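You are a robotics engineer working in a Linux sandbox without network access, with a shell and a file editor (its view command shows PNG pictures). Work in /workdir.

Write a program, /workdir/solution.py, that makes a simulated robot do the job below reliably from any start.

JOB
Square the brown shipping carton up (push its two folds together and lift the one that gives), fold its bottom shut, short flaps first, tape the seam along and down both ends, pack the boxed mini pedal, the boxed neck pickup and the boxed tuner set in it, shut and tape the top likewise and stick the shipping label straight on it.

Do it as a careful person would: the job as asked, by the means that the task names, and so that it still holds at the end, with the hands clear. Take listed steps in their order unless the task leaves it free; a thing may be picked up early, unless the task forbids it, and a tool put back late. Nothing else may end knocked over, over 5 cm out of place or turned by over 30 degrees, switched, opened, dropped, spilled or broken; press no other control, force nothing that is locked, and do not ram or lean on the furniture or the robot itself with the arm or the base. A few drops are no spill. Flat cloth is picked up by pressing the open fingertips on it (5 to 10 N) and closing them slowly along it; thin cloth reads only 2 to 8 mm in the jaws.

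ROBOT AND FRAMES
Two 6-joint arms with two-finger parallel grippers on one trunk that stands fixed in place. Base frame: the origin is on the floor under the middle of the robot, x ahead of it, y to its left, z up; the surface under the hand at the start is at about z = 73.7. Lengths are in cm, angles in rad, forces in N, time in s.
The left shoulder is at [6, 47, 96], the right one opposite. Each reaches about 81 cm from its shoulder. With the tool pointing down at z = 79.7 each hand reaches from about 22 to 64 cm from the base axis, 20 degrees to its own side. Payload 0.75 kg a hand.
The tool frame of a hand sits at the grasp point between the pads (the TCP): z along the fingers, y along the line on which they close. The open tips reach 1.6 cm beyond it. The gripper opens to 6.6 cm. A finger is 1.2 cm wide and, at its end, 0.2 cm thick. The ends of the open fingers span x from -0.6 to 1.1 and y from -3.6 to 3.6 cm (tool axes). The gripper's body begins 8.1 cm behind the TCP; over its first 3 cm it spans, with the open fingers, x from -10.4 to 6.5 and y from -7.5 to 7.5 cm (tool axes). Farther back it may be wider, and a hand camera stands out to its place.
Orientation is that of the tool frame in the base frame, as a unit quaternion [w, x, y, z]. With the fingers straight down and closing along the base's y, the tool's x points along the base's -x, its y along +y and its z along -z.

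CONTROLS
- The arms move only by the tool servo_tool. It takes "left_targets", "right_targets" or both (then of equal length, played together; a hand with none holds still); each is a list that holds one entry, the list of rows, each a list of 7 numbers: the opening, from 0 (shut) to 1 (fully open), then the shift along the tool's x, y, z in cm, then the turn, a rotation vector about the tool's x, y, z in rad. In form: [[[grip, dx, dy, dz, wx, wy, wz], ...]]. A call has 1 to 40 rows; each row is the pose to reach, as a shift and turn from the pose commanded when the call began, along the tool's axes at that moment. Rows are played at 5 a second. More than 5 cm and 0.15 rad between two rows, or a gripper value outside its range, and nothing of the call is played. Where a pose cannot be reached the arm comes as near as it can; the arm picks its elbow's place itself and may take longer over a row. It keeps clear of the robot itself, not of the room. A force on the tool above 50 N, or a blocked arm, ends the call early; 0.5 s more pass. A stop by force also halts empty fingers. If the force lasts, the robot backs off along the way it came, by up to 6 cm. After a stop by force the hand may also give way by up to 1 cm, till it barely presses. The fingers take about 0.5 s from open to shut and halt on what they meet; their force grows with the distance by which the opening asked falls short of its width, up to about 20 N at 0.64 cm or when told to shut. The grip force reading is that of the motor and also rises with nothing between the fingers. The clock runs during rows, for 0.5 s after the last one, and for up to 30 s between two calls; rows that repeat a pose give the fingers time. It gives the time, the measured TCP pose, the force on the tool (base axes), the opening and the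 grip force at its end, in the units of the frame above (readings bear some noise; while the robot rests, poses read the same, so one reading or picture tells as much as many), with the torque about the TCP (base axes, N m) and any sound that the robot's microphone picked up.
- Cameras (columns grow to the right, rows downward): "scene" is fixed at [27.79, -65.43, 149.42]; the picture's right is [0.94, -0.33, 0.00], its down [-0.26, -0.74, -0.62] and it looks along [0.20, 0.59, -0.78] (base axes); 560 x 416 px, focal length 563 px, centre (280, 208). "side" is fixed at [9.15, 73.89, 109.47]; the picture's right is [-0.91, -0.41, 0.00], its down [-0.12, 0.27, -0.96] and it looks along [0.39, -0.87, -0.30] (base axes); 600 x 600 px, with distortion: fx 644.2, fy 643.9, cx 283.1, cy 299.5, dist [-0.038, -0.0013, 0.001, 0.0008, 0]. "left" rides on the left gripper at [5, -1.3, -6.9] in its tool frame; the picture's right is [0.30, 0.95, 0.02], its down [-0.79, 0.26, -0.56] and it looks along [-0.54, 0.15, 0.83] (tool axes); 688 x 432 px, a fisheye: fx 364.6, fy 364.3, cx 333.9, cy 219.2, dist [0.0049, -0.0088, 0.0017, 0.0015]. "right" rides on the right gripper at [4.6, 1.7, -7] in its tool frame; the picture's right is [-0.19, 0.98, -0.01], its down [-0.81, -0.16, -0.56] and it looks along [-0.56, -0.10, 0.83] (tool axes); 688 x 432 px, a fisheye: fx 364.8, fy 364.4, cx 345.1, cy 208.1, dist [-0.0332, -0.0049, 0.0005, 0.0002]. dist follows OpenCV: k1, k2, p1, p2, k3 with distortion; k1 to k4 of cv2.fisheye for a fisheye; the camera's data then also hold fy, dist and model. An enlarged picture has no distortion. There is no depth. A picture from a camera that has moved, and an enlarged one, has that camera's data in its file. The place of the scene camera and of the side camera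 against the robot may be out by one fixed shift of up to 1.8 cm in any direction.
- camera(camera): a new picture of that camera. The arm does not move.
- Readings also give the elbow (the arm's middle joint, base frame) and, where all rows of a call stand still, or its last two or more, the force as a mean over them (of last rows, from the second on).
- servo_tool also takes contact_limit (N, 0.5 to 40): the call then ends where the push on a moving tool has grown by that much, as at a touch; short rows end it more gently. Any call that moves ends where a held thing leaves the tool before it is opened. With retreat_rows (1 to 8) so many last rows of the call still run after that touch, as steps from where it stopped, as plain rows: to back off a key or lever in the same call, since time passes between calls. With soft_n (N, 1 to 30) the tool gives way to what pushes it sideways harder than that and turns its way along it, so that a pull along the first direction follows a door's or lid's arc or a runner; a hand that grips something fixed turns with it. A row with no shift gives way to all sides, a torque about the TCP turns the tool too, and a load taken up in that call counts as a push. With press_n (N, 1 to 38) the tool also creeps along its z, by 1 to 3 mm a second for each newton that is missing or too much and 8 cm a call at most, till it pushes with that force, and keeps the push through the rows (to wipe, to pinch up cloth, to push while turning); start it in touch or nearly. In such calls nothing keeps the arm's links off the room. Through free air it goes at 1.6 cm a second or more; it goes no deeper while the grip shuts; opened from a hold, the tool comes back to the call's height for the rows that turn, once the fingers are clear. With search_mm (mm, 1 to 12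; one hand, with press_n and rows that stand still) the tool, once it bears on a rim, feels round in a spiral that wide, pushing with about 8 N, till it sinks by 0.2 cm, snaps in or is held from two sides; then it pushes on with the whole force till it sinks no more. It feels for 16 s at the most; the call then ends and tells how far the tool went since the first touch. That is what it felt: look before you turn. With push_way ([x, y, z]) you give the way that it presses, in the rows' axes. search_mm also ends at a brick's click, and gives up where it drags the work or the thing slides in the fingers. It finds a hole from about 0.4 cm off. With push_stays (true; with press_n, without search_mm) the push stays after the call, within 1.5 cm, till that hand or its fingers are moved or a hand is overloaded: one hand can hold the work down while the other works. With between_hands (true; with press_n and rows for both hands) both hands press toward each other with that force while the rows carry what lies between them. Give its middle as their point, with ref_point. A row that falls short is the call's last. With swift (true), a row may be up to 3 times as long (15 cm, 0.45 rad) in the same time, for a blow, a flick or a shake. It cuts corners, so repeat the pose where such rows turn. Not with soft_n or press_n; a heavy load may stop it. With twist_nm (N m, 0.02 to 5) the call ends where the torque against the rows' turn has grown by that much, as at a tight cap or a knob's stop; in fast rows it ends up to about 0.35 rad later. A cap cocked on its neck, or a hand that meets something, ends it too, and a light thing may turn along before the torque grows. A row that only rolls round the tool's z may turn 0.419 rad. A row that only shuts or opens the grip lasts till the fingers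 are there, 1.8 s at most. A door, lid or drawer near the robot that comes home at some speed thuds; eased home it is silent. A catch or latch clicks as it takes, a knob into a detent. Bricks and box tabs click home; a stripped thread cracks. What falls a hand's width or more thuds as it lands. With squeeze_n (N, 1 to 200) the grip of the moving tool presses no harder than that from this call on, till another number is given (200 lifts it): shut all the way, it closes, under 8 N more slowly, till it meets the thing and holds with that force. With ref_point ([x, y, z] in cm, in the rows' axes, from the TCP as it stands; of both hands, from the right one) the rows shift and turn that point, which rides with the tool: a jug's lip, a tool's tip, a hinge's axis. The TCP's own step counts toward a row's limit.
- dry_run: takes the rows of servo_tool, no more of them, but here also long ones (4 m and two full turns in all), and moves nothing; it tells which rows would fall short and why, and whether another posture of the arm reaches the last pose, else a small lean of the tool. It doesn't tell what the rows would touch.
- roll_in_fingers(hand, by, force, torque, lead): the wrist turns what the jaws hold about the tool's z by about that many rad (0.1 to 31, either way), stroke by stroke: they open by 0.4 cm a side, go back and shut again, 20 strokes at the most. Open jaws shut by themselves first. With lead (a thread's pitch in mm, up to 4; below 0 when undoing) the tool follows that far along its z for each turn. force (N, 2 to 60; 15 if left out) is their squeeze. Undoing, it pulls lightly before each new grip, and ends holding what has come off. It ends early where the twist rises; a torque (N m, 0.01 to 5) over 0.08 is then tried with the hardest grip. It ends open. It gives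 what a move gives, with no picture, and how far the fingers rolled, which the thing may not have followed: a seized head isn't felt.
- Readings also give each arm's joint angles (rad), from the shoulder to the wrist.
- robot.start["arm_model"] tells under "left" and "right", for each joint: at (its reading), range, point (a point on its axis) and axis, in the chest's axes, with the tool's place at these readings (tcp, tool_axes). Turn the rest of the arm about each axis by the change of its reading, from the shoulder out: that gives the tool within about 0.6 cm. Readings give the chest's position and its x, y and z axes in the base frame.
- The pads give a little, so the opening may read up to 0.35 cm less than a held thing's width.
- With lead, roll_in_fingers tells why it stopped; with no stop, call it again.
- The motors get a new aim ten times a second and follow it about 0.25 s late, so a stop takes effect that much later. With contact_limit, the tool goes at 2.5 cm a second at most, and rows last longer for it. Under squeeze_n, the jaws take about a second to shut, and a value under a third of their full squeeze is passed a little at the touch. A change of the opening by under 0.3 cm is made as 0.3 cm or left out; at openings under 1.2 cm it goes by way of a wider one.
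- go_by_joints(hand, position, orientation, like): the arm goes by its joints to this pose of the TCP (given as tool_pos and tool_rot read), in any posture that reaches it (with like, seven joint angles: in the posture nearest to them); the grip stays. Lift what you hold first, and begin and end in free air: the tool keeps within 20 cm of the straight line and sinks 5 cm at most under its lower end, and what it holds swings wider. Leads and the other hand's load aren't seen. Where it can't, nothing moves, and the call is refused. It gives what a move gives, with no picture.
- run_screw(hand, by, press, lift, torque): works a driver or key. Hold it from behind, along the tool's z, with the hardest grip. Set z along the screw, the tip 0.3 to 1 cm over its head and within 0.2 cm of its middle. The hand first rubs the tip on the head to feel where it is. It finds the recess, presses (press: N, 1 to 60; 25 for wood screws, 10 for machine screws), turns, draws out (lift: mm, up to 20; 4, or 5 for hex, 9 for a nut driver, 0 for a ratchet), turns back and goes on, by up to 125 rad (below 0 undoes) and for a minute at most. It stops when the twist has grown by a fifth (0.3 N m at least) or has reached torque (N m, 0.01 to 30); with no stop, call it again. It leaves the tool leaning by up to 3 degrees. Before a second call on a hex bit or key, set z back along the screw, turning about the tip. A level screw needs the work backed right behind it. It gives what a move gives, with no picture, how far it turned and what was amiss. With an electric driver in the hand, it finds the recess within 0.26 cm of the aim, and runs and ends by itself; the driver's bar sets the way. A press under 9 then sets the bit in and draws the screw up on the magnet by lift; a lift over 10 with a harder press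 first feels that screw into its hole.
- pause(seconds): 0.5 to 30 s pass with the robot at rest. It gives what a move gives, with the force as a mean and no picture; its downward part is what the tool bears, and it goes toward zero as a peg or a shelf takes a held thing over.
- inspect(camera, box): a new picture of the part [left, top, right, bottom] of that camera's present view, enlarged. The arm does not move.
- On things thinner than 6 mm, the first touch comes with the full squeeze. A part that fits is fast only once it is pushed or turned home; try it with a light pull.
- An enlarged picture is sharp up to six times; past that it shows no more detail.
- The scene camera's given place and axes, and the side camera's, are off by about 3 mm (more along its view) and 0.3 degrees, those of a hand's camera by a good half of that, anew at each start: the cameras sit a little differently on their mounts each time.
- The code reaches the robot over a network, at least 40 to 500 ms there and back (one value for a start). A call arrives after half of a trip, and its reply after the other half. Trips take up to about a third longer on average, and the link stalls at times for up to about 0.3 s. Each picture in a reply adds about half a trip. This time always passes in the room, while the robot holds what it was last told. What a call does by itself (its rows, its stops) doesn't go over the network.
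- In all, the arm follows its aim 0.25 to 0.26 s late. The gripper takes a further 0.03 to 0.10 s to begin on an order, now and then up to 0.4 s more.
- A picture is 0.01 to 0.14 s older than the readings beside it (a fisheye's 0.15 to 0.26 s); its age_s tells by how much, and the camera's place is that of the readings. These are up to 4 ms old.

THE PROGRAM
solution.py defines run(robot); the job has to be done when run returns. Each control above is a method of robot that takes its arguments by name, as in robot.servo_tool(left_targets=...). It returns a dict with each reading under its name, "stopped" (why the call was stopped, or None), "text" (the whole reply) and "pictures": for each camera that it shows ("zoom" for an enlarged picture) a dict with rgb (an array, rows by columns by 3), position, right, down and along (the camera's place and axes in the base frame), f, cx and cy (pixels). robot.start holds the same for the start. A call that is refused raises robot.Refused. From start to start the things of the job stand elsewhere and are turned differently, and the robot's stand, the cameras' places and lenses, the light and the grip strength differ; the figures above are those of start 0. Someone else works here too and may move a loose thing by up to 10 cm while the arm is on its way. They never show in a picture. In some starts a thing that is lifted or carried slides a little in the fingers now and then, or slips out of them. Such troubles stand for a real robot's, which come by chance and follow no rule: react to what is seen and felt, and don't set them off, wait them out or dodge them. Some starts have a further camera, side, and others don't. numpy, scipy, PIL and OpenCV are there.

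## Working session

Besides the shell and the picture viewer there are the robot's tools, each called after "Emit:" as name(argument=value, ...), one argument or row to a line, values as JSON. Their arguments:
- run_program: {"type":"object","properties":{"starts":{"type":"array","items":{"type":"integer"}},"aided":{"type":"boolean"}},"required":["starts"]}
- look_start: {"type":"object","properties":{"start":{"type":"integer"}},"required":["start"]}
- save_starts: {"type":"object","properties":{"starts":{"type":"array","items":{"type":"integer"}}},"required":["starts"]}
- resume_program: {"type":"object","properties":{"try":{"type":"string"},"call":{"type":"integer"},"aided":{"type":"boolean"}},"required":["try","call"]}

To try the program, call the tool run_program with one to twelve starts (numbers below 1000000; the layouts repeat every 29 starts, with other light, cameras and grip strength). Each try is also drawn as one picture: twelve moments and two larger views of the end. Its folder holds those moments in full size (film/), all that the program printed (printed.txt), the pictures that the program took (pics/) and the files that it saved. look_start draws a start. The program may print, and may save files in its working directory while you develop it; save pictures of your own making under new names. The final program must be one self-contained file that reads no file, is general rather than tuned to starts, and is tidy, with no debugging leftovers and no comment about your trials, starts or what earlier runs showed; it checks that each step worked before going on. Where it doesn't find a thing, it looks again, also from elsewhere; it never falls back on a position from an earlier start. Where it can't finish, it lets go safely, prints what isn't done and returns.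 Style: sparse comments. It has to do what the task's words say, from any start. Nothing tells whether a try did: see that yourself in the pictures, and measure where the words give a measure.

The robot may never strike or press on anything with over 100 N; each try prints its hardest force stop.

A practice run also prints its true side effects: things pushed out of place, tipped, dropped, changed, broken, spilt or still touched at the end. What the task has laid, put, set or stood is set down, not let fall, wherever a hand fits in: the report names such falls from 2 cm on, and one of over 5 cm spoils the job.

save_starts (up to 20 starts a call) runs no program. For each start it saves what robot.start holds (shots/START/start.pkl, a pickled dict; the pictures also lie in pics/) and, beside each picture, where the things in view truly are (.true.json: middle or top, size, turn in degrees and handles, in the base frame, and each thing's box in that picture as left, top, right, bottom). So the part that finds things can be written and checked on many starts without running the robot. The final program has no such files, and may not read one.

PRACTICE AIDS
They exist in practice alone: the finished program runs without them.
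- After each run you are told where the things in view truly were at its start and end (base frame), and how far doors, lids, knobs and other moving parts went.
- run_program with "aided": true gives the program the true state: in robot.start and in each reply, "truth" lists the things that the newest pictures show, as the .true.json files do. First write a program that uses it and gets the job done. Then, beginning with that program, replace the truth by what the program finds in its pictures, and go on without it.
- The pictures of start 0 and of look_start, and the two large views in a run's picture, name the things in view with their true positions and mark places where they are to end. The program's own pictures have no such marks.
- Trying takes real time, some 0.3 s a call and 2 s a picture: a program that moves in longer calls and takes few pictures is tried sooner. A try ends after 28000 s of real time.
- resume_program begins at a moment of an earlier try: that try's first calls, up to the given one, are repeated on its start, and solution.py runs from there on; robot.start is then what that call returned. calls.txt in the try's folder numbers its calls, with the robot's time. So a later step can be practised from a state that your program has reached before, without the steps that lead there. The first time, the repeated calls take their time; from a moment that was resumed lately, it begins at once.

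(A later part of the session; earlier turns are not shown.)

Emit:
run_program(
  starts=[203,205,207,209,215,220,221,224,227,230],
)

```text
start 203: the program ran to its end; ended at 1251 s after 596 calls; force stops 0; side effects: none; picture: runs/158_start203/film.png
truly, at the start (base frame, cm): brown shipping carton middle [40.6, -9.1, 73.9], turned -88.0 degrees; boxed mini pedal middle [27.8, 24.4, 75.8], turned -79.0 degrees; brown shipping carton inside top [36.1, -9.2, 82.6], turned -88.0 degrees; boxed neck pickup middle [37.1, 18.2, 75.5], turned -86.0 degrees; boxed tuner set middle [45.3, 23.0, 75.6], turned -74.0 degrees; shipping label middle [54.8, 27.2, 81.2], turned -87.0 degrees; brown shipping carton left bottom flap middle [31.5, -5.8, 74.6], turned to 0.0 degrees (shut 90.0, open 0.0); brown shipping carton front bottom flap middle [31.2, -9.4, 73.9], turned to 0.0 degrees (shut 90.0, open 0.0); brown shipping carton left wall middle [40.5, -5.6, 74.6], turned to 2.0 degrees (shut 90.0, open 0.0); brown shipping carton back bottom flap middle [31.7, -26.3, 74.9], turned to 0.0 degrees (shut 90.0, open 0.0); brown shipping carton left top flap middle [49.4, -5.3, 74.6], turned to 0.0 degrees (shut 90.0, open 0.0); brown shipping carton front top flap middle [49.9, -8.8, 73.9], turned to 0.0 degrees (shut 90.0, open 0.0); brown shipping carton back wall middle [41.1, -26.1, 74.9], turned to 178.0 degrees (shut 90.0, open 0.0); brown shipping carton right bottom flap middle [32.2, -29.8, 74.2], turned to -0.0 degrees (shut 90.0, open 0.0); brown shipping carton right wall middle [41.2, -29.6, 74.2], turned to 2.0 degrees (shut 90.0, open 0.0); brown shipping carton back top flap middle [50.5, -25.8, 74.9], turned to 0.0 degrees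 (shut 90.0, open 0.0)
truly, at the end (base frame, cm): brown shipping carton middle [37.6, -13.3, 78.9], turned 156.0 degrees; boxed mini pedal middle [41.9, -2.4, 76.2], turned -113.0 degrees; brown shipping carton inside top [41.0, -5.3, 74.5], turned 156.0 degrees; boxed neck pickup middle [38.7, -10.7, 76.2], turned -24.0 degrees; boxed tuner set middle [41.8, -3.1, 80.2], turned -114.0 degrees; shipping label middle [42.6, -1.4, 84.2], turned -112.0 degrees; power lead middle [35.0, 37.4, 74.0]; brown shipping carton front top flap middle [39.3, -9.3, 84.0], turned to 90.2 degrees (shut 90.0, open 0.0); power plug middle [43.6, 30.7, 74.2], turned -105.0 degrees; patch lead middle [30.7, 48.3, 74.1]; patch plug middle [40.9, 46.7, 74.4], turned -85.0 degrees; power plug middle [45.9, 42.8, 74.2], turned -70.0 degrees; patch plug middle [40.4, 51.8, 74.4], turned -85.0 degrees; brown shipping carton left top flap middle [47.9, -8.5, 83.6], turned to 90.0 degrees (shut 90.0, open 0.0); brown shipping carton right top flap middle [33.6, -1.9, 83.6], turned to 90.0 degrees (shut 90.0, open 0.0); red tape gun middle [51.3, -45.2, 76.6], turned -24.0 degrees
truly, parts that move: brown shipping carton left bottom flap turns from 90 (shut) to 0 (open) degrees: 0 at the start, 0 to 149 on the way, 89.7 at the end; brown shipping carton front bottom flap turns from 90 (shut) to 0 (open) degrees: 0 at the start, -0.8 to 90.3 on the way, 90 at the end; brown shipping carton left wall turns from 90 (shut) to 0 (open) degrees: 2 at the start, 2 to 135 on the way, 87.8 at the end; brown shipping carton back bottom flap turns from 90 (shut) to 0 (open) degrees: 0 at the start, 0 to 90.3 on the way, 90 at the end; brown shipping carton left top flap turns from 90 (shut) to 0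 (open) degrees: 0 at the start, 0 to 148.4 on the way, 90 at the end; brown shipping carton front top flap turns from 90 (shut) to 0 (open) degrees: 0 at the start, -2.2 to 90.3 on the way, 90.2 at the end; brown shipping carton back wall turns from 90 (shut) to 0 (open) degrees: 178 at the start, 45 to 178 on the way, 92.2 at the end; brown shipping carton right bottom flap turns from 90 (shut) to 0 (open) degrees: -0 at the start, -0 to 147.1 on the way, 89.7 at the end

start 205: the program ran to its end; ended at 1059 s after 549 calls; force stops 0; side effects: none; picture: runs/158_start205/film.png
truly, at the start (base frame, cm): brown shipping carton middle [42.6, -10.9, 73.9], turned -100.0 degrees; boxed mini pedal middle [33.5, 19.7, 75.9], turned -99.0 degrees; brown shipping carton inside top [38.2, -10.1, 82.6], turned -100.0 degrees; boxed neck pickup middle [50.5, 23.7, 75.6], turned 85.0 degrees; boxed tuner set middle [41.8, 20.6, 75.7], turned 70.0 degrees; shipping label middle [61.8, 20.1, 81.3], turned -74.0 degrees; brown shipping carton left bottom flap middle [34.3, -5.8, 74.6], turned to 0.0 degrees (shut 90.0, open 0.0); brown shipping carton front bottom flap middle [33.3, -9.2, 73.9], turned to 0.0 degrees (shut 90.0, open 0.0); brown shipping carton left wall middle [43.2, -7.4, 74.6], turned to 2.0 degrees (shut 90.0, open 0.0); brown shipping carton back bottom flap middle [30.3, -25.9, 74.9], turned to 0.0 degrees (shut 90.0, open 0.0); power lead middle [42.6, 35.1, 74.0]; brown shipping carton left top flap middle [52.0, -9.1, 74.6], turned to 0.0 degrees (shut 90.0, open 0.0); brown shipping carton back wall middle [39.5, -27.6, 74.9], turned to 178.0 degrees (shut 90.0, open 0.0); brown shipping carton right bottom flap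 middle [30.0, -29.4, 74.2], turned to -0.0 degrees (shut 90.0, open 0.0); power plug middle [52.3, 32.9, 74.3], turned -70.0 degrees; brown shipping carton front top flap middle [51.8, -12.6, 73.9], turned to 0.0 degrees (shut 90.0, open 0.0)
truly, at the end (base frame, cm): brown shipping carton middle [38.6, -14.3, 79.0], turned 154.0 degrees; boxed mini pedal middle [43.6, -3.9, 76.2], turned 64.0 degrees; brown shipping carton inside top [42.5, -6.6, 74.5], turned 154.0 degrees; boxed neck pickup middle [39.6, -11.7, 76.3], turned 154.0 degrees; boxed tuner set middle [43.4, -4.5, 80.2], turned -116.0 degrees; shipping label middle [44.1, -2.6, 84.2], turned -116.0 degrees; brown shipping carton front top flap middle [40.5, -10.5, 84.0], turned to 90.2 degrees (shut 90.0, open 0.0); power lead middle [42.6, 35.1, 74.0]; patch lead middle [38.3, 46.3, 74.1]; patch plug middle [48.5, 42.1, 74.4], turned -95.0 degrees; brown shipping carton left top flap middle [49.2, -10.0, 83.7], turned to 90.0 degrees (shut 90.0, open 0.0); brown shipping carton right top flap middle [35.2, -2.8, 83.7], turned to 90.0 degrees (shut 90.0, open 0.0); power plug middle [52.3, 32.9, 74.3], turned -70.0 degrees; red tape gun middle [48.7, -49.2, 76.7], turned 11.0 degrees; power plug middle [52.9, 37.3, 74.3], turned -95.0 degrees; patch plug middle [47.4, 52.8, 74.4], turned -70.0 degrees
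truly, parts that move: brown shipping carton left bottom flap turns from 90 (shut) to 0 (open) degrees: 0 at the start, 0 to 149.2 on the way, 89.7 at the end; brown shipping carton front bottom flap turns from 90 (shut) to 0 (open) degrees: 0 at the start, -1.3 to 90.3 on the way, 90 at the end; brown shipping carton left wall turns from 90 (shut) to 0 (open) degrees: 2 at the start, 2 to 135 on the way, 87.8 at the end; brown shipping carton back bottom flap turns from 90 (shut) to 0 (open) degrees: 0 at the start, 0 to 90.3 on the way, 90 at the end; brown shipping carton left top flap turns from 90 (shut) to 0 (open) degrees: 0 at the start, 0 to 149.1 on the way, 90 at the end; brown shipping carton back wall turns from 90 (shut) to 0 (open) degrees: 178 at the start, 45 to 178 on the way, 92.2 at the end; brown shipping carton right bottom flap turns from 90 (shut) to 0 (open) degrees: -0 at the start, -0 to 149.1 on the way, 89.7 at the end; brown shipping carton front top flap turns from 90 (shut) to 0 (open) degrees: 0 at the start, -1.5 to 90.3 on the way, 90.2 at the end

start 207: the program ran to its end; ended at 1253 s after 572 calls; force stops 0; side effects: none; picture: runs/158_start207/film.png
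truly, at the start (base frame, cm): brown shipping carton middle [40.7, -17.7, 73.3], turned -92.0 degrees; boxed mini pedal middle [40.5, 7.2, 75.2], turned 84.0 degrees; brown shipping carton inside top [36.3, -17.6, 82.0], turned -92.0 degrees; boxed neck pickup middle [48.1, 7.7, 74.9], turned 80.0 degrees; boxed tuner set middle [31.6, 3.6, 75.0], turned -103.0 degrees; shipping label middle [59.3, 8.2, 80.6], turned -78.0 degrees; brown shipping carton left bottom flap middle [31.9, -13.9, 74.0], turned to 0.0 degrees (shut 90.0, open 0.0); brown shipping carton left wall middle [40.9, -14.2, 74.0], turned to 2.0 degrees (shut 90.0, open 0.0); brown shipping carton front bottom flap middle [31.4, -17.4, 73.3], turned to 0.0 degrees (shut 90.0, open 0.0); power lead middle [42.2, 26.2, 73.4]; brown shipping carton back bottom flap middle [30.7, -34.4, 74.3], turned to 0.0 degrees (shut 90.0, open 0.0); brown shipping carton back wall middle [40.1, -34.7, 74.3], turned to 178.0 degrees (shut 90.0, open 0.0); brown shipping carton left top flap middle [49.9, -14.6, 74.0], turned to 0.0 degrees (shut 90.0, open 0.0); label feeder middle [61.8, 8.7, 76.9], turned -78.0 degrees; brown shipping carton right bottom flap middle [31.0, -37.9, 73.6], turned to -0.0 degrees (shut 90.0, open 0.0); brown shipping carton right wall middle [40.0, -38.2, 73.6], turned to 2.0 degrees (shut 90.0, open 0.0)
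truly, at the end (base frame, cm): brown shipping carton middle [37.8, -13.7, 78.3], turned 156.0 degrees; boxed mini pedal middle [42.4, -2.9, 75.6], turned 66.0 degrees; brown shipping carton inside top [41.4, -5.8, 73.9], turned 156.0 degrees; boxed neck pickup middle [38.7, -11.0, 75.6], turned 156.0 degrees; boxed tuner set middle [42.1, -3.6, 79.6], turned -114.0 degrees; shipping label middle [42.9, -2.0, 83.6], turned -112.0 degrees; brown shipping carton front top flap middle [39.6, -9.8, 83.4], turned to 90.2 degrees (shut 90.0, open 0.0); power lead middle [42.2, 26.2, 73.4]; patch lead middle [39.0, 45.8, 73.5]; patch plug middle [47.1, 39.2, 73.8], turned -117.0 degrees; patch plug middle [49.4, 43.9, 73.8], turned -113.0 degrees; brown shipping carton left top flap middle [48.2, -9.0, 83.0], turned to 90.0 degrees (shut 90.0, open 0.0); power plug middle [46.8, 46.7, 73.7], turned -91.0 degrees; power plug middle [51.6, 32.2, 73.7], turned -78.0 degrees; brown shipping carton right top flap middle [34.0, -2.3, 83.0], turned to 90.0 degrees (shut 90.0, open 0.0); power plug middle [52.4, 25.8, 73.7], turned -70.0 degrees
truly, parts that move: brown shipping carton left bottom flap turns from 90 (shut) to 0 (open) degrees: 0 at the start, 0 to 149.7 on the way, 89.7 at the end; brown shipping carton left wall turns from 90 (shut) to 0 (open) degrees: 2 at the start, 2 to 135 on the way, 87.8 at the end; brown shipping carton front bottom flap turns from 90 (shut) to 0 (open) degrees: 0 at the start, -0.4 to 90.3 on the way, 90 at the end; brown shipping carton back bottom flap turns from 90 (shut) to 0 (open) degrees: 0 at the start, 0 to 90.3 on the way, 90 at the end; brown shipping carton back wall turns from 90 (shut) to 0 (open) degrees: 178 at the start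, 45 to 178 on the way, 92.2 at the end; brown shipping carton left top flap turns from 90 (shut) to 0 (open) degrees: 0 at the start, 0 to 149.2 on the way, 90 at the end; brown shipping carton right bottom flap turns from 90 (shut) to 0 (open) degrees: -0 at the start, -0 to 148.5 on the way, 89.7 at the end; brown shipping carton right wall turns from 90 (shut) to 0 (open) degrees: 2 at the start, 2 to 135 on the way, 87.8 at the end

start 209: the program ran to its end; ended at 1089 s after 558 calls; force stops 0; side effects: none; picture: runs/158_start209/film.png
truly, at the start (base frame, cm): brown shipping carton middle [43.5, -14.8, 73.3], turned -95.0 degrees; boxed mini pedal middle [52.1, 8.9, 75.2], turned -95.0 degrees; brown shipping carton inside top [39.0, -14.5, 81.9], turned -95.0 degrees; boxed neck pickup middle [43.3, 10.1, 74.9], turned -87.0 degrees; boxed tuner set middle [34.6, 19.1, 75.0], turned 65.0 degrees; shipping label middle [62.4, 8.2, 80.6], turned -95.0 degrees; brown shipping carton left bottom flap middle [34.8, -10.6, 74.0], turned to 0.0 degrees (shut 90.0, open 0.0); brown shipping carton front bottom flap middle [34.1, -14.1, 73.3], turned to 0.0 degrees (shut 90.0, open 0.0); brown shipping carton left wall middle [43.8, -11.3, 74.0], turned to 2.0 degrees (shut 90.0, open 0.0); brown shipping carton back bottom flap middle [32.7, -31.0, 74.3], turned to 0.0 degrees (shut 90.0, open 0.0); power lead middle [39.3, 29.0, 73.4]; brown shipping carton back wall middle [42.1, -31.7, 74.3], turned to 178.0 degrees (shut 90.0, open 0.0); brown shipping carton right bottom flap middle [32.8, -34.5, 73.6], turned to -0.0 degrees (shut 90.0, open 0.0); power plug middle [49.0, 26.8, 73.6], turned -94.0 degrees; brown shipping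 carton left top flap middle [52.7, -12.0, 74.0], turned to 0.0 degrees (shut 90.0, open 0.0); brown shipping carton front top flap middle [52.8, -15.6, 73.3], turned to 0.0 degrees (shut 90.0, open 0.0)
truly, at the end (base frame, cm): brown shipping carton middle [38.4, -14.0, 78.3], turned 155.0 degrees; boxed mini pedal middle [42.7, -3.4, 75.5], turned -115.0 degrees; brown shipping carton inside top [42.0, -6.1, 73.9], turned 155.0 degrees; boxed neck pickup middle [39.4, -11.4, 75.6], turned -25.0 degrees; boxed tuner set middle [42.7, -3.8, 79.5], turned -115.0 degrees; shipping label middle [43.5, -2.2, 83.6], turned -115.0 degrees; power lead middle [39.3, 29.0, 73.4]; patch lead middle [40.4, 38.8, 73.5]; brown shipping carton front top flap middle [40.2, -10.1, 83.4], turned to 90.2 degrees (shut 90.0, open 0.0); power plug middle [49.6, 29.0, 73.6], turned -92.0 degrees; power plug middle [49.0, 26.8, 73.6], turned -94.0 degrees; brown shipping carton left top flap middle [48.8, -9.4, 83.0], turned to 90.0 degrees (shut 90.0, open 0.0); patch plug middle [52.1, 37.0, 73.8], turned -83.0 degrees; brown shipping carton right top flap middle [34.6, -2.6, 83.0], turned to 90.0 degrees (shut 90.0, open 0.0); red tape gun middle [42.0, -57.4, 76.0], turned 27.0 degrees; brown shipping carton back top flap middle [43.3, -1.9, 83.4], turned to 90.3 degrees (shut 90.0, open 0.0)
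truly, parts that move: brown shipping carton left bottom flap turns from 90 (shut) to 0 (open) degrees: 0 at the start, 0 to 149.7 on the way, 89.7 at the end; brown shipping carton front bottom flap turns from 90 (shut) to 0 (open) degrees: 0 at the start, -0.2 to 90.3 on the way, 90 at the end; brown shipping carton left wall turns from 90 (shut) to 0 (open) degrees: 2 at the start, 2 to 135 on the way, 87.8 at the end; brown shipping carton back bottom flap turns from 90 (shut) to 0 (open) degrees: 0 at the start, 0 to 90.3 on the way, 90 at the end; brown shipping carton back wall turns from 90 (shut) to 0 (open) degrees: 178 at the start, 45 to 178 on the way, 92.2 at the end; brown shipping carton right bottom flap turns from 90 (shut) to 0 (open) degrees: -0 at the start, -0 to 148 on the way, 89.7 at the end; brown shipping carton left top flap turns from 90 (shut) to 0 (open) degrees: 0 at the start, 0 to 149.3 on the way, 90 at the end; brown shipping carton front top flap turns from 90 (shut) to 0 (open) degrees: 0 at the start, -2.2 to 90.3 on the way, 90.2 at the end

start 215: the program ran to its end; ended at 1153 s after 587 calls; force stops 0; side effects: none; picture: runs/158_start215/film.png
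truly, at the start (base frame, cm): brown shipping carton middle [48.5, -3.3, 74.3], turned -96.0 degrees; boxed mini pedal middle [38.9, 28.7, 76.3], turned 55.0 degrees; brown shipping carton inside top [44.1, -2.8, 83.0], turned -96.0 degrees; boxed neck pickup middle [33.6, 14.9, 76.0], turned 15.0 degrees; boxed tuner set middle [55.0, 18.5, 76.1], turned -62.0 degrees; shipping label middle [68.0, 16.0, 81.7], turned -67.0 degrees; brown shipping carton back bottom flap middle [37.4, -19.2, 75.3], turned to 0.0 degrees (shut 90.0, open 0.0); brown shipping carton right bottom flap middle [37.5, -22.7, 74.6], turned to -0.0 degrees (shut 90.0, open 0.0); brown shipping carton front bottom flap middle [39.2, -2.3, 74.3], turned to 0.0 degrees (shut 90.0, open 0.0); brown shipping carton left bottom flap middle [40.0, 1.2, 75.0], turned to 0.0 degrees (shut 90.0, open 0.0); brown shipping carton back wall middle [46.8, -20.2, 75.3], turned to 178.0 degrees (shut 90.0, open 0.0); brown shipping carton left wall middle [48.9, 0.2, 75.0], turned to 2.0 degrees (shut 90.0, open 0.0); brown shipping carton back top flap middle [56.1, -21.1, 75.3], turned to 0.0 degrees (shut 90.0, open 0.0); red tape gun middle [38.7, -38.0, 77.1], turned -11.0 degrees; brown shipping carton right top flap middle [55.3, -24.6, 74.6], turned to -0.0 degrees (shut 90.0, open 0.0); brown shipping carton front top flap middle [57.9, -4.2, 74.3], turned to 0.0 degrees (shut 90.0, open 0.0)
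truly, at the end (base frame, cm): brown shipping carton middle [38.6, -13.6, 79.4], turned 158.0 degrees; boxed mini pedal middle [43.0, -2.8, 76.6], turned -112.0 degrees; brown shipping carton inside top [41.9, -5.6, 74.9], turned 158.0 degrees; boxed neck pickup middle [39.3, -10.9, 76.7], turned -22.0 degrees; boxed tuner set middle [42.8, -3.5, 80.6], turned 67.0 degrees; shipping label middle [43.3, -1.7, 84.7], turned -116.0 degrees; red tape gun middle [40.2, -38.9, 77.1], turned -15.0 degrees; brown shipping carton front top flap middle [40.3, -9.6, 84.5], turned to 90.2 degrees (shut 90.0, open 0.0); power lead middle [42.0, 42.9, 74.4]; power plug middle [49.7, 34.2, 74.7], turned -126.0 degrees; patch plug middle [45.3, 49.1, 74.8], turned -144.0 degrees; brown shipping carton left top flap middle [48.8, -8.6, 84.1], turned to 90.0 degrees (shut 90.0, open 0.0); brown shipping carton right top flap middle [34.4, -2.3, 84.1], turned to 90.0 degrees (shut 90.0, open 0.0); power plug middle [53.0, 46.8, 74.7], turned -83.0 degrees; brown shipping carton back top flap middle [43.0, -1.3, 84.5], turned to 90.3 degrees (shut 90.0, open 0.0); brown shipping carton front bottom flap middle [40.3, -9.6, 74.3], turned to 90.0 degrees (shut 90.0, open 0.0)
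truly, parts that move: brown shipping carton back bottom flap turns from 90 (shut) to 0 (open) degrees: 0 at the start, 0 to 90.3 on the way, 90 at the end; brown shipping carton right bottom flap turns from 90 (shut) to 0 (open) degrees: -0 at the start, -0 to 148.7 on the way, 89.7 at the end; brown shipping carton front bottom flap turns from 90 (shut) to 0 (open) degrees: 0 at the start, -1.7 to 90.3 on the way, 90 at the end; brown shipping carton left bottom flap turns from 90 (shut) to 0 (open) degrees: 0 at the start, 0 to 149.4 on the way, 89.7 at the end; brown shipping carton back wall turns from 90 (shut) to 0 (open) degrees: 178 at the start, 45 to 178 on the way, 92.3 at the end; brown shipping carton left wall turns from 90 (shut) to 0 (open) degrees: 2 at the start, 2 to 135 on the way, 87.7 at the end; brown shipping carton back top flap turns from 90 (shut) to 0 (open) degrees: 0 at the start, -0.7 to 90.3 on the way, 90.3 at the end; brown shipping carton right top flap turns from 90 (shut) to 0 (open) degrees: -0 at the start, -0.5 to 149 on the way, 90 at the end
Setback: a thing slipped out of the fingers
Setback: a thing slipped out of the fingers

start 220: the program ran to its end; ended at 1181 s after 585 calls; force stops 0; side effects: none; picture: runs/158_start220/film.png
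truly, at the start (base frame, cm): brown shipping carton middle [45.4, -8.5, 74.3], turned -87.0 degrees; boxed mini pedal middle [44.4, 16.1, 76.2], turned -87.0 degrees; brown shipping carton inside top [40.9, -8.8, 83.0], turned -87.0 degrees; boxed neck pickup middle [26.6, 3.3, 75.9], turned 68.0 degrees; boxed tuner set middle [30.3, 17.2, 76.0], turned 96.0 degrees; shipping label middle [57.5, 13.7, 81.6], turned -52.0 degrees; brown shipping carton left bottom flap middle [36.2, -5.5, 75.0], turned to 0.0 degrees (shut 90.0, open 0.0); brown shipping carton front bottom flap middle [36.0, -9.0, 74.3], turned to 0.0 degrees (shut 90.0, open 0.0); brown shipping carton left wall middle [45.2, -5.0, 75.0], turned to 2.0 degrees (shut 90.0, open 0.0); brown shipping carton back bottom flap middle [36.9, -26.0, 75.3], turned to 0.0 degrees (shut 90.0, open 0.0); brown shipping carton back wall middle [46.3, -25.5, 75.3], turned to 178.0 degrees (shut 90.0, open 0.0); brown shipping carton right bottom flap middle [37.5, -29.5, 74.6], turned to -0.0 degrees (shut 90.0, open 0.0); brown shipping carton left top flap middle [54.2, -4.5, 75.0], turned to 0.0 degrees (shut 90.0, open 0.0); brown shipping carton front top flap middle [54.7, -8.0, 74.3], turned to 0.0 degrees (shut 90.0, open 0.0); brown shipping carton right wall middle [46.5, -29.0, 74.6], turned to 2.0 degrees (shut 90.0, open 0.0); power plug middle [34.2, 30.4, 74.7], turned -139.0 degrees
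truly, at the end (base frame, cm): brown shipping carton middle [37.8, -14.7, 79.4], turned 155.0 degrees; boxed mini pedal middle [42.3, -3.8, 76.6], turned 65.0 degrees; brown shipping carton inside top [41.5, -6.8, 74.9], turned 155.0 degrees; boxed neck pickup middle [38.7, -12.1, 76.6], turned 155.0 degrees; boxed tuner set middle [42.1, -4.4, 80.6], turned -115.0 degrees; shipping label middle [43.2, -2.8, 84.7], turned -116.0 degrees; power plug middle [34.2, 30.4, 74.7], turned -139.0 degrees; power lead middle [25.5, 38.7, 74.4]; power plug middle [34.9, 40.1, 74.7], turned -119.0 degrees; brown shipping carton front top flap middle [39.6, -10.8, 84.4], turned to 90.2 degrees (shut 90.0, open 0.0); patch plug middle [30.4, 46.6, 74.8], turned -127.0 degrees; red tape gun middle [42.3, -47.7, 77.0], turned -52.0 degrees; patch plug middle [34.4, 52.2, 74.8], turned -120.0 degrees; brown shipping carton left top flap middle [48.2, -10.2, 84.0], turned to 90.0 degrees (shut 90.0, open 0.0); brown shipping carton right top flap middle [34.1, -3.2, 84.0], turned to 90.0 degrees (shut 90.0, open 0.0); patch lead middle [24.1, 55.0, 74.5]
truly, parts that move: brown shipping carton left bottom flap turns from 90 (shut) to 0 (open) degrees: 0 at the start, 0 to 150 on the way, 89.7 at the end; brown shipping carton front bottom flap turns from 90 (shut) to 0 (open) degrees: 0 at the start, -0.2 to 90.3 on the way, 90 at the end; brown shipping carton left wall turns from 90 (shut) to 0 (open) degrees: 2 at the start, 2 to 135 on the way, 87.9 at the end; brown shipping carton back bottom flap turns from 90 (shut) to 0 (open) degrees: 0 at the start, 0 to 90.3 on the way, 90 at the end; brown shipping carton back wall turns from 90 (shut) to 0 (open) degrees: 178 at the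 start, 45 to 178 on the way, 92.1 at the end; brown shipping carton right bottom flap turns from 90 (shut) to 0 (open) degrees: -0 at the start, -0 to 148.8 on the way, 89.7 at the end; brown shipping carton left top flap turns from 90 (shut) to 0 (open) degrees: 0 at the start, 0 to 149.2 on the way, 90 at the end; brown shipping carton front top flap turns from 90 (shut) to 0 (open) degrees: 0 at the start, -3 to 90.3 on the way, 90.2 at the end

start 221: the program ran to its end; ended at 1148 s after 571 calls; force stops 0; side effects: none; picture: runs/158_start221/film.png
truly, at the start (base frame, cm): brown shipping carton middle [42.1, -1.2, 74.1], turned -104.0 degrees; boxed mini pedal middle [55.9, 17.9, 76.0], turned -85.0 degrees; brown shipping carton inside top [37.8, -0.1, 82.7], turned -104.0 degrees; boxed neck pickup middle [44.3, 24.9, 75.7], turned -97.0 degrees; boxed tuner set middle [35.5, 24.6, 75.8], turned -99.0 degrees; shipping label middle [67.7, 20.9, 81.4], turned -128.0 degrees; brown shipping carton front bottom flap middle [33.0, 1.1, 74.1], turned to 0.0 degrees (shut 90.0, open 0.0); brown shipping carton left bottom flap middle [34.3, 4.4, 74.8], turned to 0.0 degrees (shut 90.0, open 0.0); brown shipping carton back bottom flap middle [28.8, -15.3, 75.1], turned to 0.0 degrees (shut 90.0, open 0.0); power lead middle [42.5, 44.3, 74.2]; power plug middle [50.8, 45.4, 74.5], turned -115.0 degrees; power plug middle [53.8, 42.7, 74.5], turned -81.0 degrees; brown shipping carton left wall middle [43.0, 2.2, 74.8], turned to 2.0 degrees (shut 90.0, open 0.0); brown shipping carton back wall middle [37.9, -17.7, 75.1], turned to 178.0 degrees (shut 90.0, open 0.0); patch lead middle [43.6, 51.2, 74.4]; patch plug middle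 [54.1, 53.4, 74.6], turned -56.0 degrees
truly, at the end (base frame, cm): brown shipping carton middle [38.2, -14.0, 79.1], turned 155.0 degrees; boxed mini pedal middle [42.7, -3.4, 76.3], turned -115.0 degrees; brown shipping carton inside top [41.8, -6.1, 74.7], turned 155.0 degrees; boxed neck pickup middle [38.9, -11.3, 76.4], turned 155.0 degrees; boxed tuner set middle [42.4, -4.0, 80.3], turned -114.0 degrees; shipping label middle [43.5, -2.3, 84.4], turned -115.0 degrees; brown shipping carton front top flap middle [40.0, -10.1, 84.2], turned to 90.2 degrees (shut 90.0, open 0.0); red tape gun middle [47.5, -43.5, 76.8], turned 72.0 degrees; power lead middle [42.5, 44.3, 74.2]; brown shipping carton left top flap middle [48.6, -9.4, 83.8], turned to 90.0 degrees (shut 90.0, open 0.0); patch lead middle [43.6, 51.2, 74.4]; brown shipping carton right top flap middle [34.5, -2.6, 83.8], turned to 90.0 degrees (shut 90.0, open 0.0); power plug middle [50.8, 45.4, 74.5], turned -115.0 degrees; power plug middle [53.8, 42.7, 74.5], turned -81.0 degrees; brown shipping carton back top flap middle [43.1, -1.9, 84.2], turned to 90.3 degrees (shut 90.0, open 0.0); brown shipping carton front bottom flap middle [40.0, -10.1, 74.1], turned to 90.0 degrees (shut 90.0, open 0.0)
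truly, parts that move: brown shipping carton front bottom flap turns from 90 (shut) to 0 (open) degrees: 0 at the start, -0.3 to 90.3 on the way, 90 at the end; brown shipping carton left bottom flap turns from 90 (shut) to 0 (open) degrees: 0 at the start, 0 to 149 on the way, 89.7 at the end; brown shipping carton back bottom flap turns from 90 (shut) to 0 (open) degrees: 0 at the start, 0 to 90.3 on the way, 90 at the end; brown shipping carton left wall turns from 90 (shut) to 0 (open) degrees: 2 at the start, 2 to 135 on the way, 87.8 at the end; brown shipping carton back wall turns from 90 (shut) to 0 (open) degrees: 178 at the start, 45 to 178 on the way, 92.2 at the end; brown shipping carton back top flap turns from 90 (shut) to 0 (open) degrees: 0 at the start, -1.1 to 90.3 on the way, 90.3 at the end; brown shipping carton front top flap turns from 90 (shut) to 0 (open) degrees: 0 at the start, -1.2 to 90.3 on the way, 90.2 at the end; brown shipping carton left top flap turns from 90 (shut) to 0 (open) degrees: 0 at the start, 0 to 148.3 on the way, 90 at the end
Setback: a thing slipped out of the fingers

start 224: the program ran to its end; ended at 1370 s after 574 calls; force stops 0; side effects: none; picture: runs/158_start224/film.png
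truly, at the start (base frame, cm): brown shipping carton middle [37.7, -5.9, 74.9], turned -62.0 degrees; boxed mini pedal middle [43.2, 23.8, 76.8], turned 71.0 degrees; brown shipping carton inside top [33.8, -8.1, 83.5], turned -62.0 degrees; boxed neck pickup middle [31.6, 15.5, 76.5], turned -90.0 degrees; boxed tuner set middle [50.5, 16.7, 76.6], turned 99.0 degrees; shipping label middle [68.0, 15.0, 82.2], turned -52.0 degrees; brown shipping carton left bottom flap middle [28.2, -7.1, 75.5], turned to 0.0 degrees (shut 90.0, open 0.0); brown shipping carton front bottom flap middle [29.5, -10.4, 74.9], turned to 0.0 degrees (shut 90.0, open 0.0); brown shipping carton left wall middle [36.1, -2.9, 75.5], turned to 2.0 degrees (shut 90.0, open 0.0); brown shipping carton back bottom flap middle [37.5, -25.4, 75.8], turned to 0.0 degrees (shut 90.0, open 0.0); brown shipping carton back wall middle [45.8, -20.9, 75.8], turned to 178.0 degrees (shut 90.0, open 0.0); brown shipping carton left top flap middle [44.0, 1.4, 75.5], turned to 0.0 degrees (shut 90.0, open 0.0); brown shipping carton front top flap middle [46.0, -1.5, 74.9], turned to 0.0 degrees (shut 90.0, open 0.0); brown shipping carton right bottom flap middle [39.5, -28.3, 75.2], turned to -0.0 degrees (shut 90.0, open 0.0); brown shipping carton right wall middle [47.4, -24.0, 75.2], turned to 2.0 degrees (shut 90.0, open 0.0); brown shipping carton back top flap middle [54.0, -16.5, 75.8], turned to 0.0 degrees (shut 90.0, open 0.0)
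truly, at the end (base frame, cm): brown shipping carton middle [37.6, -14.2, 79.9], turned 152.0 degrees; boxed mini pedal middle [43.0, -4.0, 77.1], turned -119.0 degrees; brown shipping carton inside top [41.7, -6.6, 75.5], turned 152.0 degrees; boxed neck pickup middle [39.1, -11.9, 77.2], turned -28.0 degrees; boxed tuner set middle [42.6, -4.7, 81.1], turned -118.0 degrees; shipping label middle [43.8, -3.3, 85.3], turned -119.0 degrees; power lead middle [35.0, 42.7, 74.9]; brown shipping carton front top flap middle [39.7, -10.4, 85.0], turned to 90.2 degrees (shut 90.0, open 0.0); power plug middle [43.5, 39.5, 75.2], turned -91.0 degrees; patch lead middle [37.9, 49.3, 75.0]; power plug middle [46.3, 43.1, 75.2], turned -93.0 degrees; patch plug middle [48.2, 44.8, 75.3], turned -97.0 degrees; brown shipping carton left top flap middle [48.5, -10.3, 84.6], turned to 90.0 degrees (shut 90.0, open 0.0); brown shipping carton right top flap middle [34.7, -2.7, 84.6], turned to 90.1 degrees (shut 90.0, open 0.0); red tape gun middle [51.7, -48.2, 77.6], turned 20.0 degrees; brown shipping carton back top flap middle [43.5, -2.6, 85.0], turned to 90.3 degrees (shut 90.0, open 0.0)
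truly, parts that move: brown shipping carton left bottom flap turns from 90 (shut) to 0 (open) degrees: 0 at the start, 0 to 143.9 on the way, 89.7 at the end; brown shipping carton front bottom flap turns from 90 (shut) to 0 (open) degrees: 0 at the start, 0 to 90.3 on the way, 90 at the end; brown shipping carton left wall turns from 90 (shut) to 0 (open) degrees: 2 at the start, 2 to 135 on the way, 89 at the end; brown shipping carton back bottom flap turns from 90 (shut) to 0 (open) degrees: 0 at the start, 0 to 90.3 on the way, 90 at the end; brown shipping carton back wall turns from 90 (shut) to 0 (open) degrees: 178 at the start, 45 to 178 on the way, 91 at the end; brown shipping carton left top flap turns from 90 (shut) to 0 (open) degrees: 0 at the start, 0 to 148.7 on the way, 90 at the end; brown shipping carton front top flap turns from 90 (shut) to 0 (open) degrees: 0 at the start, -2.5 to 90.3 on the way, 90.2 at the end; brown shipping carton right bottom flap turns from 90 (shut) to 0 (open) degrees: -0 at the start, -0.1 to 148.1 on the way, 89.7 at the end

start 227: the program ran to its end; ended at 1159 s after 576 calls; force stops 0; side effects: none; picture: runs/158_start227/film.png
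truly, at the start (base frame, cm): brown shipping carton middle [39.0, -17.5, 73.4], turned -83.0 degrees; boxed mini pedal middle [34.2, 12.3, 75.3], turned 104.0 degrees; brown shipping carton inside top [34.6, -18.0, 82.0], turned -83.0 degrees; boxed neck pickup middle [36.3, -0.5, 75.0], turned 0.0 degrees; boxed tuner set middle [43.8, 14.0, 75.1], turned -92.0 degrees; shipping label middle [58.1, 8.6, 80.7], turned -82.0 degrees; brown shipping carton left wall middle [38.6, -14.0, 74.1], turned to 2.0 degrees (shut 90.0, open 0.0); brown shipping carton left bottom flap middle [29.6, -15.1, 74.1], turned to 0.0 degrees (shut 90.0, open 0.0); brown shipping carton back wall middle [41.2, -34.3, 74.4], turned to 178.0 degrees (shut 90.0, open 0.0); power plug middle [44.4, 25.8, 73.8], turned -96.0 degrees; brown shipping carton left top flap middle [47.5, -12.8, 74.1], turned to 0.0 degrees (shut 90.0, open 0.0); brown shipping carton back bottom flap middle [31.9, -35.5, 74.4], turned to 0.0 degrees (shut 90.0, open 0.0); brown shipping carton front bottom flap middle [29.7, -18.6, 73.4], turned to 0.0 degrees (shut 90.0, open 0.0); label feeder middle [60.7, 9.0, 76.9], turned -82.0 degrees; brown shipping carton back top flap middle [50.5, -33.1, 74.4], turned to 0.0 degrees (shut 90.0, open 0.0); brown shipping carton right wall middle [41.6, -37.8, 73.7], turned to 2.0 degrees (shut 90.0, open 0.0)
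truly, at the end (base frame, cm): brown shipping carton middle [38.7, -14.5, 78.4], turned 156.0 degrees; boxed mini pedal middle [43.3, -3.7, 75.6], turned -114.0 degrees; boxed neck pickup middle [39.7, -11.9, 75.7], turned -24.0 degrees; boxed tuner set middle [42.8, -4.6, 79.6], turned 65.0 degrees; shipping label middle [43.8, -2.9, 83.7], turned -117.0 degrees; power lead middle [35.8, 30.7, 73.5]; patch lead middle [39.3, 39.7, 73.6]; brown shipping carton front top flap middle [40.5, -10.6, 83.5], turned to 90.2 degrees (shut 90.0, open 0.0); power plug middle [44.4, 25.9, 73.8], turned -96.0 degrees; power plug middle [46.0, 28.4, 73.8], turned -122.0 degrees; patch plug middle [48.3, 34.2, 73.9], turned -103.0 degrees; patch plug middle [49.9, 40.9, 73.9], turned -100.0 degrees; brown shipping carton left top flap middle [49.1, -9.9, 83.1], turned to 90.0 degrees (shut 90.0, open 0.0); brown shipping carton right top flap middle [34.9, -3.1, 83.1], turned to 90.0 degrees (shut 90.0, open 0.0); brown shipping carton back top flap middle [43.5, -2.4, 83.5], turned to 90.3 degrees (shut 90.0, open 0.0); brown shipping carton front bottom flap middle [40.5, -10.6, 73.4], turned to 90.0 degrees (shut 90.0, open 0.0)
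truly, parts that move: brown shipping carton left wall turns from 90 (shut) to 0 (open) degrees: 2 at the start, 2 to 135 on the way, 87.8 at the end; brown shipping carton left bottom flap turns from 90 (shut) to 0 (open) degrees: 0 at the start, 0 to 148.4 on the way, 89.7 at the end; brown shipping carton back wall turns from 90 (shut) to 0 (open) degrees: 178 at the start, 45 to 178 on the way, 92.2 at the end; brown shipping carton left top flap turns from 90 (shut) to 0 (open) degrees: 0 at the start, 0 to 149 on the way, 90 at the end; brown shipping carton back bottom flap turns from 90 (shut) to 0 (open) degrees: 0 at the start, 0 to 90.3 on the way, 90 at the end; brown shipping carton front bottom flap turns from 90 (shut) to 0 (open) degrees: 0 at the start, -0.2 to 90.3 on the way, 90 at the end; brown shipping carton back top flap turns from 90 (shut) to 0 (open) degrees: 0 at the start, -0.7 to 90.3 on the way, 90.3 at the end; brown shipping carton right wall turns from 90 (shut) to 0 (open) degrees: 2 at the start, 2 to 135 on the way, 87.8 at the end

start 230: the program ran to its end; ended at 1126 s after 552 calls; force stops 0; side effects: none; picture: runs/158_start230/film.png
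truly, at the start (base frame, cm): brown shipping carton middle [39.5, -8.0, 74.6], turned -58.0 degrees; boxed mini pedal middle [30.6, 12.9, 76.5], turned -87.0 degrees; brown shipping carton inside top [35.7, -10.4, 83.2], turned -58.0 degrees; boxed neck pickup middle [40.2, 17.8, 76.2], turned -88.0 degrees; boxed tuner set middle [48.9, 20.7, 76.3], turned -84.0 degrees; shipping label middle [62.1, 12.0, 81.9], turned -62.0 degrees; brown shipping carton front bottom flap middle [31.5, -13.0, 74.6], turned to 0.0 degrees (shut 90.0, open 0.0); brown shipping carton back bottom flap middle [40.5, -27.4, 75.5], turned to 0.0 degrees (shut 90.0, open 0.0); brown shipping carton left bottom flap middle [30.0, -9.8, 75.2], turned to 0.0 degrees (shut 90.0, open 0.0); brown shipping carton back wall middle [48.5, -22.5, 75.5], turned to 178.0 degrees (shut 90.0, open 0.0); brown shipping carton left wall middle [37.6, -5.1, 75.2], turned to 2.0 degrees (shut 90.0, open 0.0); brown shipping carton right bottom flap middle [42.7, -30.2, 74.9], turned to -0.0 degrees (shut 90.0, open 0.0); brown shipping carton front top flap middle [47.5, -3.1, 74.6], turned to 0.0 degrees (shut 90.0, open 0.0); brown shipping carton back top flap middle [56.4, -17.5, 75.5], turned to 0.0 degrees (shut 90.0, open 0.0); brown shipping carton left top flap middle [45.3, -0.3, 75.2], turned to 0.0 degrees (shut 90.0, open 0.0); brown shipping carton right top flap middle [57.9, -20.7, 74.9], turned to -0.0 degrees (shut 90.0, open 0.0)
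truly, at the end (base frame, cm): brown shipping carton middle [37.8, -14.6, 79.6], turned 154.0 degrees; boxed mini pedal middle [42.9, -4.0, 76.8], turned -117.0 degrees; brown shipping carton inside top [41.7, -6.8, 75.2], turned 154.0 degrees; boxed neck pickup middle [38.5, -11.8, 76.9], turned -26.0 degrees; boxed tuner set middle [42.4, -4.7, 80.8], turned 64.0 degrees; shipping label middle [43.3, -3.2, 84.9], turned -118.0 degrees; power lead middle [36.7, 34.7, 74.6]; brown shipping carton front top flap middle [39.8, -10.7, 84.7], turned to 90.2 degrees (shut 90.0, open 0.0); patch lead middle [36.7, 42.6, 74.7]; power plug middle [45.7, 28.8, 74.9], turned -111.0 degrees; power plug middle [47.5, 36.7, 74.9], turned -94.0 degrees; patch plug middle [48.1, 42.5, 75.1], turned -77.0 degrees; brown shipping carton left top flap middle [48.5, -10.3, 84.3], turned to 90.1 degrees (shut 90.0, open 0.0); patch plug middle [43.2, 51.3, 75.1], turned -54.0 degrees; brown shipping carton right top flap middle [34.5, -3.1, 84.3], turned to 90.0 degrees (shut 90.0, open 0.0); red tape gun middle [54.4, -47.1, 77.3], turned 41.0 degrees
truly, parts that move: brown shipping carton front bottom flap turns from 90 (shut) to 0 (open) degrees: 0 at the start, -0.7 to 90.3 on the way, 90 at the end; brown shipping carton back bottom flap turns from 90 (shut) to 0 (open) degrees: 0 at the start, 0 to 90.3 on the way, 90 at the end; brown shipping carton left bottom flap turns from 90 (shut) to 0 (open) degrees: 0 at the start, 0 to 148.6 on the way, 89.7 at the end; brown shipping carton back wall turns from 90 (shut) to 0 (open) degrees: 178 at the start, 45 to 178 on the way, 91.7 at the end; brown shipping carton left wall turns from 90 (shut) to 0 (open) degrees: 2 at the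 start, 2 to 135 on the way, 88.3 at the end; brown shipping carton right bottom flap turns from 90 (shut) to 0 (open) degrees: -0 at the start, -0 to 146.6 on the way, 89.7 at the end; brown shipping carton front top flap turns from 90 (shut) to 0 (open) degrees: 0 at the start, -2.3 to 90.3 on the way, 90.2 at the end; brown shipping carton back top flap turns from 90 (shut) to 0 (open) degrees: 0 at the start, -0.4 to 90.3 on the way, 90.3 at the end
```

```bash
cd /workdir && cat dev/verify.py; python3 dev/verify.py 158
```

```text
import sys,glob,json,numpy as np,cv2
def crop(f,d,P,r):
    R=np.array([d['right'],d['down'],d['along']]).T; v=(np.array(P)-d['position'])@R; a=np.arctan2(np.hypot(*v[:2]),v[2])
    c=v[:2]/np.hypot(*v[:2])*a*d['f']+(d['cx'],d['cy']); s=r/np.linalg.norm(v)*d['f']
    im=cv2.getRectSubPix(cv2.imread(f[:-4]+'png'),(int(2.6*s),int(2*s)),tuple(c)); im=cv2.resize(im,(195,150),interpolation=cv2.INTER_AREA)[::-1,::-1]
    return np.uint8(np.clip(im*(115/im.mean()),0,255))
rows=[]
for run in sorted(glob.glob('runs/%s_*'%sys.argv[1]),key=lambda r:int(r.split('start')[1])):
    F=sorted(glob.glob(run+'/pics/*t.json'),key=lambda f:int(f.split('/')[-1].split('_')[0])); D=[json.load(open(f)) for f in F]
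    E=[k for k,d in enumerate(D[:-1]) if 'right' in F[k] and 'left' in F[k+1] and d['position'][0]>52 and np.linalg.norm(np.array(d['position'][:2])-(58,-30))<7 and D[k+1]['position'][0]<27]
    B=[k for k in E if D[k]['position'][2]>101.5]; U=[k for k in E if k not in B]
    print(run,len(B),len(U))
    ims=[]
    for K,z in ((B,93),(U,84.5)):
        if K: k=K[-1]; ims+=[crop(F[k-3],D[k-3],(41.5,-6,z),13),crop(F[k],D[k],(52.8,-11,z-3),7),crop(F[k+1],D[k+1],(30.2,-1,z-3),7)]
        else: ims+=[np.zeros((150,195,3),np.uint8)]*3
    ims+=[crop(F[-4],D[-4],(41.5,-6,84),13)]
    row=np.hstack(ims).copy(); cv2.putText(row,run.split('start')[1],(3,18),0,.7,(255,255,0),2); rows.append(row)
cv2.imwrite('m.png',np.vstack(rows))
runs/158_start203 1 1
runs/158_start205 1 1
runs/158_start207 1 1
runs/158_start209 1 1
runs/158_start215 1 1
runs/158_start220 1 1
runs/158_start221 1 1
runs/158_start224 1 1
runs/158_start227 1 1
runs/158_start230 1 1
```

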